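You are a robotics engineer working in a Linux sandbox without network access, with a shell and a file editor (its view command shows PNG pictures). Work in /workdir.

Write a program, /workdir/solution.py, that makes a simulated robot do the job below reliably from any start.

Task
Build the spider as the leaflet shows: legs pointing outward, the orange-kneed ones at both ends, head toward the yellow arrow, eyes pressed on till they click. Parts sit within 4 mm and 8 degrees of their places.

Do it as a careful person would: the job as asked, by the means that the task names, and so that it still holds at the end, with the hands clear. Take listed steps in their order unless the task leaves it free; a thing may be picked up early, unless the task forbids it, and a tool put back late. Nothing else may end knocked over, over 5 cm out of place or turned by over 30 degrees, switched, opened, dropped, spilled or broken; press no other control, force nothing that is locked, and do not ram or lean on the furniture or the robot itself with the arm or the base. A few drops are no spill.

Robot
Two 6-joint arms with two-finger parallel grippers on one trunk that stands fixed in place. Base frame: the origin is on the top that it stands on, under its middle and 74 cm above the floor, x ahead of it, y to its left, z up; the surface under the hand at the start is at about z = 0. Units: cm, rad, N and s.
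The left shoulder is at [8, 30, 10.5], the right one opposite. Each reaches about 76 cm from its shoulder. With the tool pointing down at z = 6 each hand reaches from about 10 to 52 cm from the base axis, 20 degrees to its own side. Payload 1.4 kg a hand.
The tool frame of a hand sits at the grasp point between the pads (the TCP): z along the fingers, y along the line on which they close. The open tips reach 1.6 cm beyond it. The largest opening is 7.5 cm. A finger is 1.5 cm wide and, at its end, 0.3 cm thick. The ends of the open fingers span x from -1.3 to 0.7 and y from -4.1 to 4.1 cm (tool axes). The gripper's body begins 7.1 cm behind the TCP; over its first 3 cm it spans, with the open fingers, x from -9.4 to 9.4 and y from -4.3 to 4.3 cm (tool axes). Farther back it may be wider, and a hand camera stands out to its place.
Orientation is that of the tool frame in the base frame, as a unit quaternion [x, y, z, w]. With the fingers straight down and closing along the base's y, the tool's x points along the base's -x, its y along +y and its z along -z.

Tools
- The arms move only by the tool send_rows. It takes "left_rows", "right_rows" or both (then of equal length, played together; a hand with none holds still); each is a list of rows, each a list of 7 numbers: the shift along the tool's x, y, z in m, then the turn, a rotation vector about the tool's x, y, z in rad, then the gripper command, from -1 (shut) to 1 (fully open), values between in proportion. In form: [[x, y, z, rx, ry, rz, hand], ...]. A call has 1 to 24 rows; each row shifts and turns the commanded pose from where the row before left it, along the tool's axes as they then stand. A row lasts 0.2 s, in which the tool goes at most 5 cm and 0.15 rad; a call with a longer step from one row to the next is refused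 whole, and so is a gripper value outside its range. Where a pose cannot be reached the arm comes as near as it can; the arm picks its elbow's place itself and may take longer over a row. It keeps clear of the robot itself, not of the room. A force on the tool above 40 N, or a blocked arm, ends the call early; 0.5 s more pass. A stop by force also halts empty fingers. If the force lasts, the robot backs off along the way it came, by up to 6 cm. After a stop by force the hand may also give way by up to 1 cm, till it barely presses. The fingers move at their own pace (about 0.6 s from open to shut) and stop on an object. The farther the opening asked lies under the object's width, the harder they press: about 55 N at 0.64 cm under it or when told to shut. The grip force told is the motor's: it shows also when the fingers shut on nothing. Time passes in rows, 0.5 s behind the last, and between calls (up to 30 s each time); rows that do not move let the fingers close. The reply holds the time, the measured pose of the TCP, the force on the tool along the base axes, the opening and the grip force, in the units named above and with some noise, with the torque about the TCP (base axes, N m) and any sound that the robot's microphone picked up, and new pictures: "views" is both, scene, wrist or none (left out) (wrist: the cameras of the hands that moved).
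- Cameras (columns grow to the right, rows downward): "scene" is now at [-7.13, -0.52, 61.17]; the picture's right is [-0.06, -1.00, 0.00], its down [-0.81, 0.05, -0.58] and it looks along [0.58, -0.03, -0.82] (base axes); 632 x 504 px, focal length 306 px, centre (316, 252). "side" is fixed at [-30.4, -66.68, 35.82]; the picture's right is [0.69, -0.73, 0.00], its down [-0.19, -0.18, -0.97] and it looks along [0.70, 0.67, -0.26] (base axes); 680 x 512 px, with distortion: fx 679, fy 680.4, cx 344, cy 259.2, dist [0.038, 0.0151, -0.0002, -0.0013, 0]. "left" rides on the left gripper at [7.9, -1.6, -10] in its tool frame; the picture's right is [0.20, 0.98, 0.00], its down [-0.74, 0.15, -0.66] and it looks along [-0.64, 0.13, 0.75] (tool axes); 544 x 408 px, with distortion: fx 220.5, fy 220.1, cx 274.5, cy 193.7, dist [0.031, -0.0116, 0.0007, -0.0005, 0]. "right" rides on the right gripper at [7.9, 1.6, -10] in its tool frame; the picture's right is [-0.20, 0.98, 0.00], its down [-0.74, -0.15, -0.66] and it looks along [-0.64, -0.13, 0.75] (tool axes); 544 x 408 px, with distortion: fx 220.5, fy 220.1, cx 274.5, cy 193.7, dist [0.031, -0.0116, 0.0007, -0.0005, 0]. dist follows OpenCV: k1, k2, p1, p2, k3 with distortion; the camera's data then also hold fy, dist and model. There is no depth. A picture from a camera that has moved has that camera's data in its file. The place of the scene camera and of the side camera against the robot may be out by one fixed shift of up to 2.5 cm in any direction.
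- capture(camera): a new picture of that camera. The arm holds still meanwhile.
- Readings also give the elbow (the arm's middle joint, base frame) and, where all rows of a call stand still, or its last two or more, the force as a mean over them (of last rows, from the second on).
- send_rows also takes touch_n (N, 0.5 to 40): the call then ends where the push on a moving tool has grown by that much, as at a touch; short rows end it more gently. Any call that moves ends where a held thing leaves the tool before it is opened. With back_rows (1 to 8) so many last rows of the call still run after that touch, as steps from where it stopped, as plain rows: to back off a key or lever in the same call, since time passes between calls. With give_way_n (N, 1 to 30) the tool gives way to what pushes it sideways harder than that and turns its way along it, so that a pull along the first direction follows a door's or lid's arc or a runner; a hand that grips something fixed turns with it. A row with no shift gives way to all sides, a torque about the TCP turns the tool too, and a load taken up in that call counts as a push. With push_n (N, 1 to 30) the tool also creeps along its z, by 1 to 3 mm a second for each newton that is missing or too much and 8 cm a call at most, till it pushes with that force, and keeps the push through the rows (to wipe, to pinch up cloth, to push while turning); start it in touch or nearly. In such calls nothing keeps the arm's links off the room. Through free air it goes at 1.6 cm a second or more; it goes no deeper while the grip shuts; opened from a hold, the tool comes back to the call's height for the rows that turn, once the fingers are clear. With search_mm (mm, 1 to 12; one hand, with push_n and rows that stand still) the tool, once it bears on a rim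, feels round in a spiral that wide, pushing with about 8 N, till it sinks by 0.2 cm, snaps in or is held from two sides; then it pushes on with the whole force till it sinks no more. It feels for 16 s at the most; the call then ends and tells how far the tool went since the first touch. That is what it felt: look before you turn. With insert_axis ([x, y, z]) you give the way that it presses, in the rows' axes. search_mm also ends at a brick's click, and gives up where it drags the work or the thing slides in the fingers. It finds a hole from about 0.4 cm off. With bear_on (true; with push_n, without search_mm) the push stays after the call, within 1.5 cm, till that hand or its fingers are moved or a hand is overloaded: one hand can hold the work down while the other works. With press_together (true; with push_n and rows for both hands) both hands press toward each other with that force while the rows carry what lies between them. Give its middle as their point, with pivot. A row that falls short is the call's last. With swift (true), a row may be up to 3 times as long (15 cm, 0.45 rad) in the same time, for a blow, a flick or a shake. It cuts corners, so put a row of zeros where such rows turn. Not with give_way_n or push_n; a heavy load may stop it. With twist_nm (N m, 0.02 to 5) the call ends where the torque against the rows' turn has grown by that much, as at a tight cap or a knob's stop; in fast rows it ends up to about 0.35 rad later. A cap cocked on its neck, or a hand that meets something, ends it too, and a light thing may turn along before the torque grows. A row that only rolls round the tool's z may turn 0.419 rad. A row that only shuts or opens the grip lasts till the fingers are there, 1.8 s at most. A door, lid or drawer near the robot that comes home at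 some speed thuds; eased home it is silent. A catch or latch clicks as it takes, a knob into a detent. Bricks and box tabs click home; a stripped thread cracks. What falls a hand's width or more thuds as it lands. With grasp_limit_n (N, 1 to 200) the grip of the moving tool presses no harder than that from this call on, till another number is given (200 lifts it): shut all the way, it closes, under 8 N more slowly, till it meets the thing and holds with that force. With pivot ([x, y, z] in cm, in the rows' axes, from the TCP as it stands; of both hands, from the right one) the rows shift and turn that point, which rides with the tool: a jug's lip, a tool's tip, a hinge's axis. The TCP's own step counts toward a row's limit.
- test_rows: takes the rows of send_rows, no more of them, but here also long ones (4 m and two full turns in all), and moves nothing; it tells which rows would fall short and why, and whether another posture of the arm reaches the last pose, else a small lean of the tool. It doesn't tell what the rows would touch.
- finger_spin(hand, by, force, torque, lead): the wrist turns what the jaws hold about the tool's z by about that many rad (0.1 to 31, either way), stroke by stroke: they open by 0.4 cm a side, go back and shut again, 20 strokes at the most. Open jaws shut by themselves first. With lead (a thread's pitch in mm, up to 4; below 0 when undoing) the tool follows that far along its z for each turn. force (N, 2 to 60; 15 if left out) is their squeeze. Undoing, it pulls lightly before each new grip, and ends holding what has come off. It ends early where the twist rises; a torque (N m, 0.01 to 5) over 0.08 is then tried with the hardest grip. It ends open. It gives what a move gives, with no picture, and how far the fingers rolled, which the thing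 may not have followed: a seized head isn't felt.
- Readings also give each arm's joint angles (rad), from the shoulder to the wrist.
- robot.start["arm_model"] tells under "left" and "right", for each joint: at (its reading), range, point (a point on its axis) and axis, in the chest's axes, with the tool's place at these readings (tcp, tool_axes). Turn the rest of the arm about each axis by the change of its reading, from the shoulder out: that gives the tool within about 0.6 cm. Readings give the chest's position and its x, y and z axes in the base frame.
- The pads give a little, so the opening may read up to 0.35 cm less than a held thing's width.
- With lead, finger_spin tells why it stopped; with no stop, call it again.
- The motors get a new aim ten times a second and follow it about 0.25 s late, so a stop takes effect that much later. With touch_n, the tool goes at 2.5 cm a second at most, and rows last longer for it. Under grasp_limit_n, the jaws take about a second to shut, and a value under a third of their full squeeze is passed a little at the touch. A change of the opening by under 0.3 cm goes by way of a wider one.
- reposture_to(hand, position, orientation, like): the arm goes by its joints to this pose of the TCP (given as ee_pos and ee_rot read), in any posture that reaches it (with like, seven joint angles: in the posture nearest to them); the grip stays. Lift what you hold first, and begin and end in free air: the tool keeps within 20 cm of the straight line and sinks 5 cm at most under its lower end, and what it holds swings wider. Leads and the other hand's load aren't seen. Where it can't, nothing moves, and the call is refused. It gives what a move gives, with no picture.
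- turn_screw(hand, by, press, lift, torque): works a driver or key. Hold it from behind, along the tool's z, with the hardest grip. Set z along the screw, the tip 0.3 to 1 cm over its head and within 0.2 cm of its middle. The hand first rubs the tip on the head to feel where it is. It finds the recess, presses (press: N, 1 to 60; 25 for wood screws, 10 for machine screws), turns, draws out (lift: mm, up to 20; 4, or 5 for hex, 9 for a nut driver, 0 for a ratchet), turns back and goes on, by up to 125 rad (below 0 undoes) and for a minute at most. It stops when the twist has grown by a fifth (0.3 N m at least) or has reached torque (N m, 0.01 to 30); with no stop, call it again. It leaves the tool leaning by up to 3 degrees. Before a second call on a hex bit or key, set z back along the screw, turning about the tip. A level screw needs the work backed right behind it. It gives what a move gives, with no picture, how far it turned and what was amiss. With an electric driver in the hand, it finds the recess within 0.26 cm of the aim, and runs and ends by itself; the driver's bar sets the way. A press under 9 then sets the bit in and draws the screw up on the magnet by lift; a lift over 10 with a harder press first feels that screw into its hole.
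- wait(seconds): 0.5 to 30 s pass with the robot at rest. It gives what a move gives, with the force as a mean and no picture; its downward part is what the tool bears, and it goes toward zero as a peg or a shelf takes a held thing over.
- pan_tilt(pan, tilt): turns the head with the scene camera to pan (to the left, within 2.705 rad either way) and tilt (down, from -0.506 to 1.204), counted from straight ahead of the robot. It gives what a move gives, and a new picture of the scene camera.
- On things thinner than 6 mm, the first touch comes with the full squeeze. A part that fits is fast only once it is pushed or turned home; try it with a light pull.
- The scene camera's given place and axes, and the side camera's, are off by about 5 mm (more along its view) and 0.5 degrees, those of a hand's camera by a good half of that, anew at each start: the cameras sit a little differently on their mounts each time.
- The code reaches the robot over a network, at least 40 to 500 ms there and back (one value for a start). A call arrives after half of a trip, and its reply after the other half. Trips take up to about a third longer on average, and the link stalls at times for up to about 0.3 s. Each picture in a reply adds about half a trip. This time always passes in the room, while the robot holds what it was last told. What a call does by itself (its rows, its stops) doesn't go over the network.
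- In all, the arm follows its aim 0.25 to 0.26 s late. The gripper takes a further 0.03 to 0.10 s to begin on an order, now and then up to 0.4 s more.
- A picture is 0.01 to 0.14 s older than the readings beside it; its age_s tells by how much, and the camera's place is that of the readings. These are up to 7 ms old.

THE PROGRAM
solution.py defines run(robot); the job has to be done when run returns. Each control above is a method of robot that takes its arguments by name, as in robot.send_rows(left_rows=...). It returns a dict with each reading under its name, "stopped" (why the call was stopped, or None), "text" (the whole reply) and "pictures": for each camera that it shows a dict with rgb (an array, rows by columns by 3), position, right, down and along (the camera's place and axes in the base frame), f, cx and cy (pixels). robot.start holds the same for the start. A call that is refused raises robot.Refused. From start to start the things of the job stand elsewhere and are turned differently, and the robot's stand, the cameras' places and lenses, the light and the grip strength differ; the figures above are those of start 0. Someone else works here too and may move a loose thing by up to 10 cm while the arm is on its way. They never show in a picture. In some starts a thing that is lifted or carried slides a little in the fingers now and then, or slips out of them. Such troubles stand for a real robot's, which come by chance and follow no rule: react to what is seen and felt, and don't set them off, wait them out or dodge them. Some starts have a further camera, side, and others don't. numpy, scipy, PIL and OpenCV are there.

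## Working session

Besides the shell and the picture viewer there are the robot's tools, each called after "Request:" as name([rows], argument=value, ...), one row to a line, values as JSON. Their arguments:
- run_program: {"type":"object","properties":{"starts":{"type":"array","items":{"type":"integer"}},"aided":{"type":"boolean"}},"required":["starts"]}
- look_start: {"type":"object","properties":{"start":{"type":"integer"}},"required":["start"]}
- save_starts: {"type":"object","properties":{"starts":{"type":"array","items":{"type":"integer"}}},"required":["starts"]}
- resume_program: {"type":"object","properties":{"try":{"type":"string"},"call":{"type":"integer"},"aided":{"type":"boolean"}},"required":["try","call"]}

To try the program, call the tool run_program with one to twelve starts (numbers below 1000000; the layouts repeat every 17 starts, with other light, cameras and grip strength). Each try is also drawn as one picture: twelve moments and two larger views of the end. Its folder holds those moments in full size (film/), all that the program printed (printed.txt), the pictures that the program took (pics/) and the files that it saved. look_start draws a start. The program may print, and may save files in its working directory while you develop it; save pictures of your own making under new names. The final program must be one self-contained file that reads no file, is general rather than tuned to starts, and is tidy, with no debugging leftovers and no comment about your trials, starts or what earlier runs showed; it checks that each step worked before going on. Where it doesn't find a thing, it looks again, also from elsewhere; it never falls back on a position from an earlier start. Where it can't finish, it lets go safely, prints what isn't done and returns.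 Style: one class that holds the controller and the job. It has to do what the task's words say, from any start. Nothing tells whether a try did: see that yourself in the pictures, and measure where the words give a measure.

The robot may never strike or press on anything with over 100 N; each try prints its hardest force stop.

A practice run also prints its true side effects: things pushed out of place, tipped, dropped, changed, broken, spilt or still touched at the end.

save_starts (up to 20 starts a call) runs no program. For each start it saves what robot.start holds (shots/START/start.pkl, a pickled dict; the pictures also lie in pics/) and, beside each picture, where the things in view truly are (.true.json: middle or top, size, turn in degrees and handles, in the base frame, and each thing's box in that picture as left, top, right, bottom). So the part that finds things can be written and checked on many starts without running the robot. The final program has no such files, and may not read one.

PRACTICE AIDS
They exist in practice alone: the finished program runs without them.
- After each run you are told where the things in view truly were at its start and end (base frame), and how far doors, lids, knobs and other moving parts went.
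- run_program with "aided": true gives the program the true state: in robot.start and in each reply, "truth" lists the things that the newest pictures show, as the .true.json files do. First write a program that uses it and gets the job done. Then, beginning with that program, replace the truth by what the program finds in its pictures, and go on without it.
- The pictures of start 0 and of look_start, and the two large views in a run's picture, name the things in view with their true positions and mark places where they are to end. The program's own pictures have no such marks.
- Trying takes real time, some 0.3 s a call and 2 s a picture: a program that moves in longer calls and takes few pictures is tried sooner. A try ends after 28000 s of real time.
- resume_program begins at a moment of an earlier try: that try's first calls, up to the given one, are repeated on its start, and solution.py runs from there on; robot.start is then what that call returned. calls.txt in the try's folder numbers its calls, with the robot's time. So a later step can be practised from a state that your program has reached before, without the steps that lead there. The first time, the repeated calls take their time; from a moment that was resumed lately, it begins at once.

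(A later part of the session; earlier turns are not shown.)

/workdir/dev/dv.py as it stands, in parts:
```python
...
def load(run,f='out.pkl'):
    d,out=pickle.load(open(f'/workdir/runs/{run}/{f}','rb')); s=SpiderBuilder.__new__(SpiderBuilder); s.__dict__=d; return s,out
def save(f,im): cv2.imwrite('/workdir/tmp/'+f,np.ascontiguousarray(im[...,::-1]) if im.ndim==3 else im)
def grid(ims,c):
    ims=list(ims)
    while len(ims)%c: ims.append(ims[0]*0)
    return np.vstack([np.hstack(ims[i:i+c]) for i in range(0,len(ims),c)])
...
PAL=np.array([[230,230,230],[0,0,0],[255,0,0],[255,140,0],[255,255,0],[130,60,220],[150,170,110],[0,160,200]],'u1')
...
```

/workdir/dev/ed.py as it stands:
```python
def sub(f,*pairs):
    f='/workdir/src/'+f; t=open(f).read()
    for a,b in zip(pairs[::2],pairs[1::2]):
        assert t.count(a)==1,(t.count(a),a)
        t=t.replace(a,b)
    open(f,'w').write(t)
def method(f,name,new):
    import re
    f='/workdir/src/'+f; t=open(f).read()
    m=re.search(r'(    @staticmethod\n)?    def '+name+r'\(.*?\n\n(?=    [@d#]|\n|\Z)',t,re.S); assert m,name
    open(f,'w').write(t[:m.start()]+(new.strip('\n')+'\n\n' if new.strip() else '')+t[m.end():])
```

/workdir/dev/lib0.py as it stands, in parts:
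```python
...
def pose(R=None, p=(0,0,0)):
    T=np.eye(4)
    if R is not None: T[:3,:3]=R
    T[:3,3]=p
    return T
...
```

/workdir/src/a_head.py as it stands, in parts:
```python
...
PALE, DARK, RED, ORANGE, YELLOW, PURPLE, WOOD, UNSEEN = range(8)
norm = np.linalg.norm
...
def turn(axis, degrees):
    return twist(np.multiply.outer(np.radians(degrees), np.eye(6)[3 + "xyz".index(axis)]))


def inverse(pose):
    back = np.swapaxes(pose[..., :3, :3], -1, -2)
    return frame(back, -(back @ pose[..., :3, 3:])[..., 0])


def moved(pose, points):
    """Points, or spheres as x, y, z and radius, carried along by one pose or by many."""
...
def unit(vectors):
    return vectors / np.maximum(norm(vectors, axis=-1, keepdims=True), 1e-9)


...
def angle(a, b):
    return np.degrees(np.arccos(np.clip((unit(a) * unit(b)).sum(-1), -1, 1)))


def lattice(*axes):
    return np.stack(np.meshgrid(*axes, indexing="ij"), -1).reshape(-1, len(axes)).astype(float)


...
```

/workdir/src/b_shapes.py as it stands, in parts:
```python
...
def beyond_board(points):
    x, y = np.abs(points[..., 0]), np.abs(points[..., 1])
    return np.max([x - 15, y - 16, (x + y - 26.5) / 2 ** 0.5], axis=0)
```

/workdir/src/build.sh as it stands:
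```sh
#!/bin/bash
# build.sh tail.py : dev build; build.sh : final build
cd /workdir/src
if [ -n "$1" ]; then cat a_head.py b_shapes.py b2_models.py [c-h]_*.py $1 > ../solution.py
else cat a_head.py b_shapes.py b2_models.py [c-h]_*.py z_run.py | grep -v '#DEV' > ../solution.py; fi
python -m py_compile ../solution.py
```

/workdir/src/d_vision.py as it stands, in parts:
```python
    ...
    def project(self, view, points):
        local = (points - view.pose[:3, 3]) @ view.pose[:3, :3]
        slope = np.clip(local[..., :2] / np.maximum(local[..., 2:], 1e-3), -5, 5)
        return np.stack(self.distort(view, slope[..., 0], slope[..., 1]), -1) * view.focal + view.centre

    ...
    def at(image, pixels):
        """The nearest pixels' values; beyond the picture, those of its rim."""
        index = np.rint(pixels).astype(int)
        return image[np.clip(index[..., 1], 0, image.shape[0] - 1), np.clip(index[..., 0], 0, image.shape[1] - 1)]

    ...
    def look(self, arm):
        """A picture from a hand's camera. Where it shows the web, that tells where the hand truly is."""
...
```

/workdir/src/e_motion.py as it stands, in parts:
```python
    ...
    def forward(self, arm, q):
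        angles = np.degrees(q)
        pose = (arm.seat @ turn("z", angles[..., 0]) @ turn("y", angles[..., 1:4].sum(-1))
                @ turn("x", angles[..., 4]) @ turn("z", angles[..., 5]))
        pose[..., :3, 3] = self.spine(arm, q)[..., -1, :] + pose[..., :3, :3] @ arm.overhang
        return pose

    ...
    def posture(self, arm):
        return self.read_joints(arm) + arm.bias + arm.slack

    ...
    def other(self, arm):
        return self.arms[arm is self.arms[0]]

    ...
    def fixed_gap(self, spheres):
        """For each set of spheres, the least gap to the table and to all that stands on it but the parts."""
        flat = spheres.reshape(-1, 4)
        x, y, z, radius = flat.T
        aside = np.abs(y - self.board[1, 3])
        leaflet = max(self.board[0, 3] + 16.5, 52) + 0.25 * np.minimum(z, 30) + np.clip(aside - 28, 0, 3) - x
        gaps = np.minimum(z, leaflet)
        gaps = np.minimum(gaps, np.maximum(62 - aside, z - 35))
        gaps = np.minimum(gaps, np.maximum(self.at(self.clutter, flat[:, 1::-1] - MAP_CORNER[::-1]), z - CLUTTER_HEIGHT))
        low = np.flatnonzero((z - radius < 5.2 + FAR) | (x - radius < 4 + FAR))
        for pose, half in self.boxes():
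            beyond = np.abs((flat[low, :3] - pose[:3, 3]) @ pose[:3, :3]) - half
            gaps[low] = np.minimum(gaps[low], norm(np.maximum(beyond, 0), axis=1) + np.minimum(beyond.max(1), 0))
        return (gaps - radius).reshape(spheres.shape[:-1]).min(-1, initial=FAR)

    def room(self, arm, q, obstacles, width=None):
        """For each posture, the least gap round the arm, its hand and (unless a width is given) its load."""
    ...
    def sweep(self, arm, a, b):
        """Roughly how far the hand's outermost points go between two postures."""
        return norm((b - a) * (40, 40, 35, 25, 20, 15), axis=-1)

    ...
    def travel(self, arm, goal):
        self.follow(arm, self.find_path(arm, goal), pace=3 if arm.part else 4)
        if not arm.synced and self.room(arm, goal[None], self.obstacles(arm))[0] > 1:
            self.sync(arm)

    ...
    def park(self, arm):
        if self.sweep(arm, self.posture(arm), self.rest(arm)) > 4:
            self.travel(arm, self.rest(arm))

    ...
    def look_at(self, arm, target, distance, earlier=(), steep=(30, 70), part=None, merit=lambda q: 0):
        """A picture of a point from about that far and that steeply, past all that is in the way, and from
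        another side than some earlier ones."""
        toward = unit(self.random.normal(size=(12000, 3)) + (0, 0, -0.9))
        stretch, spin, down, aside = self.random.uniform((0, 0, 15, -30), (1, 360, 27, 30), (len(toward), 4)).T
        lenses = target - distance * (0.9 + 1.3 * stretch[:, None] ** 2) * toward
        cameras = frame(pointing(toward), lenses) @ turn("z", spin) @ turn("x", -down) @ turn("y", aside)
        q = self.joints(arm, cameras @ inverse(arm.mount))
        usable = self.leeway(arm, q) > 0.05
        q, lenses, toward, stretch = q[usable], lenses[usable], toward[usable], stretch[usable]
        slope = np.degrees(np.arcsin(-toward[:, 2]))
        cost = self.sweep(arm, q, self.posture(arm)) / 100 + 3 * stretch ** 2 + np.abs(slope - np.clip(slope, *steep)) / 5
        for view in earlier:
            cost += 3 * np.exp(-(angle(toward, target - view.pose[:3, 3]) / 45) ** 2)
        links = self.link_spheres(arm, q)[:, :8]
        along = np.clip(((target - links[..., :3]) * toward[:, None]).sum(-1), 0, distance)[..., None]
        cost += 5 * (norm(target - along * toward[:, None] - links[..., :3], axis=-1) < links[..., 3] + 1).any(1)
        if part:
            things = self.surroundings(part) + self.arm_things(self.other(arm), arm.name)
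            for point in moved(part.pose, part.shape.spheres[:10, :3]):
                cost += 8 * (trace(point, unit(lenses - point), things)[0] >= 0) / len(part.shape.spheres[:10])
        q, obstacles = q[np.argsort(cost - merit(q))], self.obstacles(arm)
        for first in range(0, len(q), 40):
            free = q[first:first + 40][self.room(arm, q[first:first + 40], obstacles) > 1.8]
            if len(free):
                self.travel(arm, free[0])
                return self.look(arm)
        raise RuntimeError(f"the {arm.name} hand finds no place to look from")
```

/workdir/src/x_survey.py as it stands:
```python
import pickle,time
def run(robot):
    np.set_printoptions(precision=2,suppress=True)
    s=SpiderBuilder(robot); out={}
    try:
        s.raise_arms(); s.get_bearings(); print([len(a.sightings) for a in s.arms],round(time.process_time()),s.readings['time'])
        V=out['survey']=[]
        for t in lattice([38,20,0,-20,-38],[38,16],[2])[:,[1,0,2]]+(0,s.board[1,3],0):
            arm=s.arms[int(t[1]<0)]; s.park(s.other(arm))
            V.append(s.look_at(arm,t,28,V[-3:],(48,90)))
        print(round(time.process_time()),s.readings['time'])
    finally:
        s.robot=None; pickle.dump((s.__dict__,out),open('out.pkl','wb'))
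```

View /workdir/tmp/a.png

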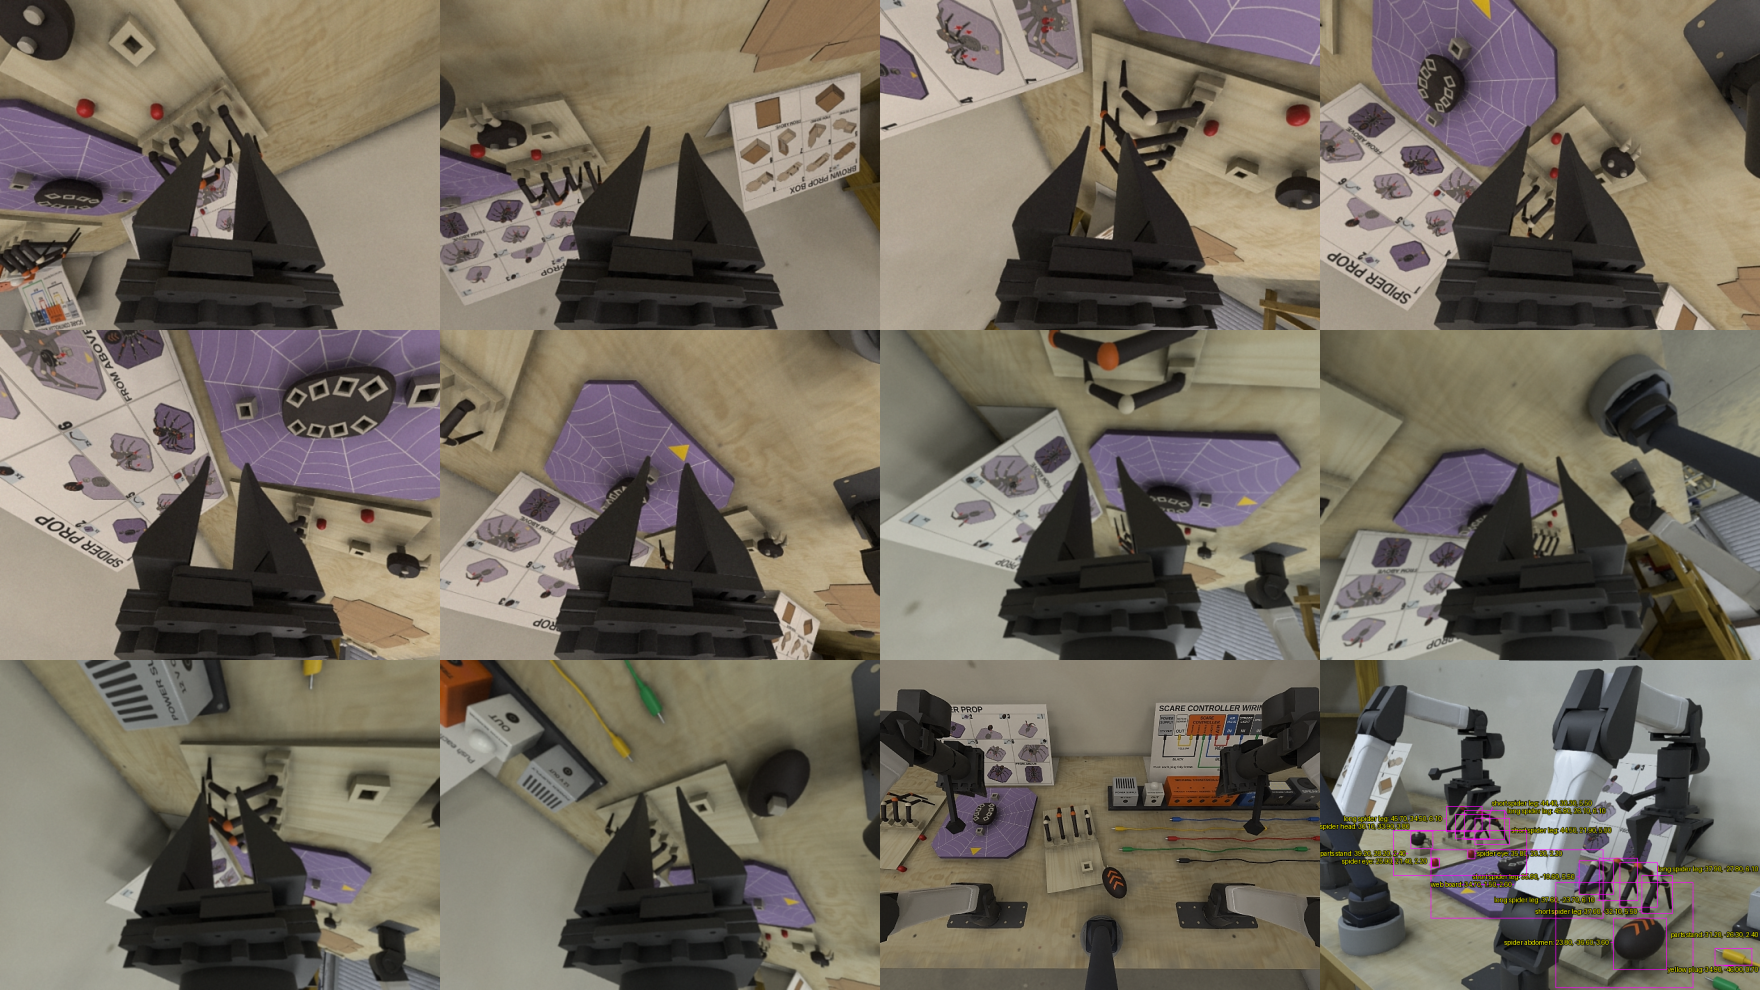

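```bash
cd /workdir/dev; python - <<'E'
from ed import *
sub('e_motion.py','np.maximum(62 - aside, z - 35))','np.max([62 - aside, z - 35, 44 - x], axis=0))',
'''        q, obstacles = q[np.argsort(cost - merit(q))], self.obstacles(arm)
        for first in range(0, len(q), 40):
            free = q[first:first + 40][self.room(arm, q[first:first + 40], obstacles) > 1.8]
            if len(free):
                self.travel(arm, free[0])
                return self.look(arm)
        raise RuntimeError(f"the {arm.name} hand finds no place to look from")
''','''        return self.look_from(arm, q[np.argsort(cost - merit(q))])

    def look_over(self, arm, cells, earlier):
        """The picture that adds most to what some earlier ones show of some points above the table."""
        q = self.random.uniform(arm.low + 0.05, arm.high - 0.05, (20000, 6))
        cameras = self.forward(arm, q) @ arm.mount
        upper_half = (cameras @ turn("x", 22))[:, 2, 2]
        usable = (upper_half < -0.72) & (cameras[:, 2, 3] > 22) & (np.abs(q[:, 0]) < 1.5) & (q[:, 1:4].sum(1) > 1.5)
        q, cameras = q[usable], cameras[usable]
        sights = cells - cameras[:, None, :3, 3]
        x, y, z = np.moveaxis(sights @ cameras[:, :3, :3], -1, 0)
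        gain = ((np.abs(x) < 1.1 * z) & (-0.8 * z < y) & (y < -0.15 * z)) / (1 + (norm(sights, axis=-1) / 38) ** 4)
        gain *= np.clip(-unit(sights)[..., 2] - 0.35, 0, 0.4)
        for view in earlier:
            shown = self.at(view.clear, self.project(view, cells)) != UNSEEN
            sharp = shown / (1 + (norm(cells - view.pose[:3, 3], axis=1) / 42) ** 4)
            gain *= 1 - sharp * (0.45 + 0.5 * np.exp(-(angle(sights, cells - view.pose[:3, 3]) / 30) ** 2))
        return self.look_from(arm, q[np.argsort(-gain.sum(1) / (200 + self.sweep(arm, q, self.posture(arm))))])

    def look_from(self, arm, postures):
        """A picture from the first of some postures that has room."""
        obstacles = self.obstacles(arm)
        for batch in np.array_split(postures, len(postures) // 40 + 1):
            free = batch[self.room(arm, batch, obstacles) > 1.8]
            if len(free):
                self.travel(arm, free[0])
                return self.look(arm)
        raise RuntimeError(f"the {arm.name} hand finds no place to look from")
''')
sub('x_survey.py','''        for t in lattice([38,20,0,-20,-38],[38,16],[2])[:,[1,0,2]]+(0,s.board[1,3],0):
            arm=s.arms[int(t[1]<0)]; s.park(s.other(arm))
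            V.append(s.look_at(arm,t,28,V[-3:],(48,90)))
''','''        cells=lattice(np.arange(6,53,5),s.board[1,3]+np.arange(-45,46,5),[3]); cells=cells[beyond_board(moved(inverse(s.board),cells))>-3]
        for arm in s.arms:
            for k in range(max(3,round(14*np.mean(cells[:,1]*arm.side>0)))): V.append(s.look_over(arm,cells,V))
            s.park(arm)
''')
E
../src/build.sh x_survey.py; time python fake.py
```

```text
[10, 10] 4 97.40000000000084
5 140.40000000000057
real	0m3.817s
user	0m4.749s
sys	0m0.104s
```

Request:
run_program(starts=[26,20], aided=true)

```text
start 26: the program ran to its end; ended at 208 s after 97 calls; force stops 0; side effects: none; picture: runs/014_start26/film.png
truly, at the start (base frame, cm): web board middle [39.3, 39.4, 2.6], turned -90.0 degrees; long spider leg middle [35.8, 8.9, 6.1], turned 11.0 degrees; long spider leg middle [35.0, 13.0, 6.1], turned 11.0 degrees; short spider leg middle [35.3, 4.5, 5.5], turned 11.0 degrees; short spider leg middle [32.8, 16.9, 5.5], turned 11.0 degrees; short spider leg middle [40.5, 61.9, 5.5], turned -4.0 degrees; short spider leg middle [41.0, 70.3, 5.5], turned -4.0 degrees; long spider leg middle [42.1, 66.0, 6.1], turned -4.0 degrees; long spider leg middle [42.6, 74.4, 6.1], turned -4.0 degrees; spider abdomen middle [14.0, -3.3, 3.6], turned -66.0 degrees; spider head middle [9.0, 70.0, 2.1], turned 112.0 degrees; spider eye middle [19.5, 59.7, 1.0], turned -35.0 degrees; spider eye middle [31.3, 59.2, 1.0], turned 52.0 degrees; blue plug middle [39.1, -26.2, 0.7], turned 180.0 degrees; red plug middle [30.7, -23.2, 0.7], turned 180.0 degrees; black plug middle [22.3, -25.2, 0.7], turned 180.0 degrees
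truly, at the end (base frame, cm): web board middle [39.3, 39.4, 2.6], turned -90.0 degrees; long spider leg middle [35.8, 8.9, 6.1], turned 11.0 degrees; long spider leg middle [35.0, 13.0, 6.1], turned 11.0 degrees; short spider leg middle [35.3, 4.5, 5.5], turned 11.0 degrees; short spider leg middle [32.8, 16.9, 5.5], turned 11.0 degrees; short spider leg middle [40.5, 61.9, 5.5], turned -4.0 degrees; short spider leg middle [41.0, 70.3, 5.5], turned -4.0 degrees; long spider leg middle [42.1, 66.0, 6.1], turned -4.0 degrees; long spider leg middle [42.6, 74.4, 6.1], turned -4.0 degrees; spider abdomen middle [14.0, -3.3, 3.6], turned -66.0 degrees; spider head middle [9.0, 70.0, 2.1], turned 112.0 degrees; spider eye middle [19.5, 59.7, 1.0], turned -35.0 degrees; spider eye middle [31.3, 59.2, 1.0], turned 52.0 degrees; red plug middle [30.7, -23.2, 0.7], turned 180.0 degrees; blue plug middle [39.1, -26.2, 0.7], turned 180.0 degrees; black plug middle [22.3, -25.2, 0.7], turned 180.0 degrees
[10, 10] 17 134.1
18 208.1

start 20: the program ran to its end; ended at 269 s after 106 calls; force stops 0; side effects: none; picture: runs/014_start20/film.png
truly, at the start (base frame, cm): web board middle [33.8, -0.5, 2.6], turned -93.0 degrees; long spider leg middle [42.9, -31.4, 6.1], turned -6.0 degrees; long spider leg middle [43.4, -27.2, 6.1], turned -6.0 degrees; short spider leg middle [41.2, -35.4, 5.5], turned -6.0 degrees; short spider leg middle [42.5, -22.9, 5.5], turned -6.0 degrees; short spider leg middle [37.7, 22.1, 5.5], turned 2.0 degrees; short spider leg middle [37.3, 30.5, 5.5], turned 2.0 degrees; long spider leg middle [38.9, 26.3, 6.1], turned 2.0 degrees; long spider leg middle [38.5, 34.7, 6.1], turned 2.0 degrees; spider abdomen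 middle [29.1, -31.2, 4.8], turned 16.0 degrees; spider head middle [12.4, 33.4, 2.0], turned -121.0 degrees; spider eye middle [23.8, 22.0, 2.2], turned -115.0 degrees; spider eye middle [27.1, 16.2, 0.8], turned 114.0 degrees; parts stand middle [36.6, -28.6, 2.4], turned -96.0 degrees; parts stand middle [32.2, 28.1, 2.4], turned -88.0 degrees; yellow plug middle [34.9, -46.0, 0.7], turned 176.0 degrees
truly, at the end (base frame, cm): web board middle [33.8, -0.5, 2.6], turned -93.0 degrees; long spider leg middle [42.9, -31.4, 6.1], turned -6.0 degrees; long spider leg middle [43.4, -27.2, 6.1], turned -6.0 degrees; short spider leg middle [41.2, -35.4, 5.5], turned -6.0 degrees; short spider leg middle [42.5, -22.9, 5.5], turned -6.0 degrees; short spider leg middle [37.7, 22.1, 5.5], turned 2.0 degrees; short spider leg middle [37.3, 30.5, 5.5], turned 2.0 degrees; long spider leg middle [38.9, 26.3, 6.1], turned 2.0 degrees; long spider leg middle [38.5, 34.7, 6.1], turned 2.0 degrees; spider abdomen middle [29.1, -31.2, 4.8], turned 16.0 degrees; spider head middle [12.4, 33.4, 2.0], turned -121.0 degrees; spider eye middle [23.8, 22.0, 2.2], turned -115.0 degrees; spider eye middle [27.1, 16.2, 0.8], turned 114.0 degrees; parts stand middle [32.2, 28.1, 2.4], turned -88.0 degrees; parts stand middle [36.6, -28.6, 2.4], turned -96.0 degrees; yellow plug middle [34.9, -46.0, 0.7], turned 176.0 degrees
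[10, 10] 23 182.9
24 268.9
```

```bash
cd /workdir/dev; cat > s1.py <<'E'
from dv import *
rows=[]
for run in('014_start20','014_start26'):
    s,o=load(run); V=o['survey']; y0=s.board[1,3]
    xs,ys=np.arange(58,-2,-.15),np.arange(y0+55,y0-55,-.15); P=lattice(xs,ys,[1.2])
    C=np.array([np.where((s.at(v.clear,uv)!=UNSEEN)[:,None],s.at(v.rgb,uv),np.nan) for v in V for uv in[s.project(v,P)]],'f4')
    med=np.nan_to_num(np.nanmedian(C,0)).reshape(len(xs),-1,3).astype('u1'); n=np.isfinite(C[...,0]).sum(0).reshape(len(xs),-1)
    rows.append(np.hstack([med,cv2.applyColorMap(np.clip(n*28,0,255).astype('u1'),cv2.COLORMAP_JET)[...,::-1]]))
    if run=='014_start20': L=grid([cv2.resize(PAL[v.clear],(294,220),interpolation=cv2.INTER_AREA) for v in V],5)
im=np.vstack(rows); save('a.png',np.vstack([im,L[:,:im.shape[1]]]))
E
python s1.py 2>&1 | tail -3
```

```text
/workdir/dev/s1.py:7: RuntimeWarning: All-NaN slice encountered
  med=np.nan_to_num(np.nanmedian(C,0)).reshape(len(xs),-1,3).astype('u1'); n=np.isfinite(C[...,0]).sum(0).reshape(len(xs),-1)
```

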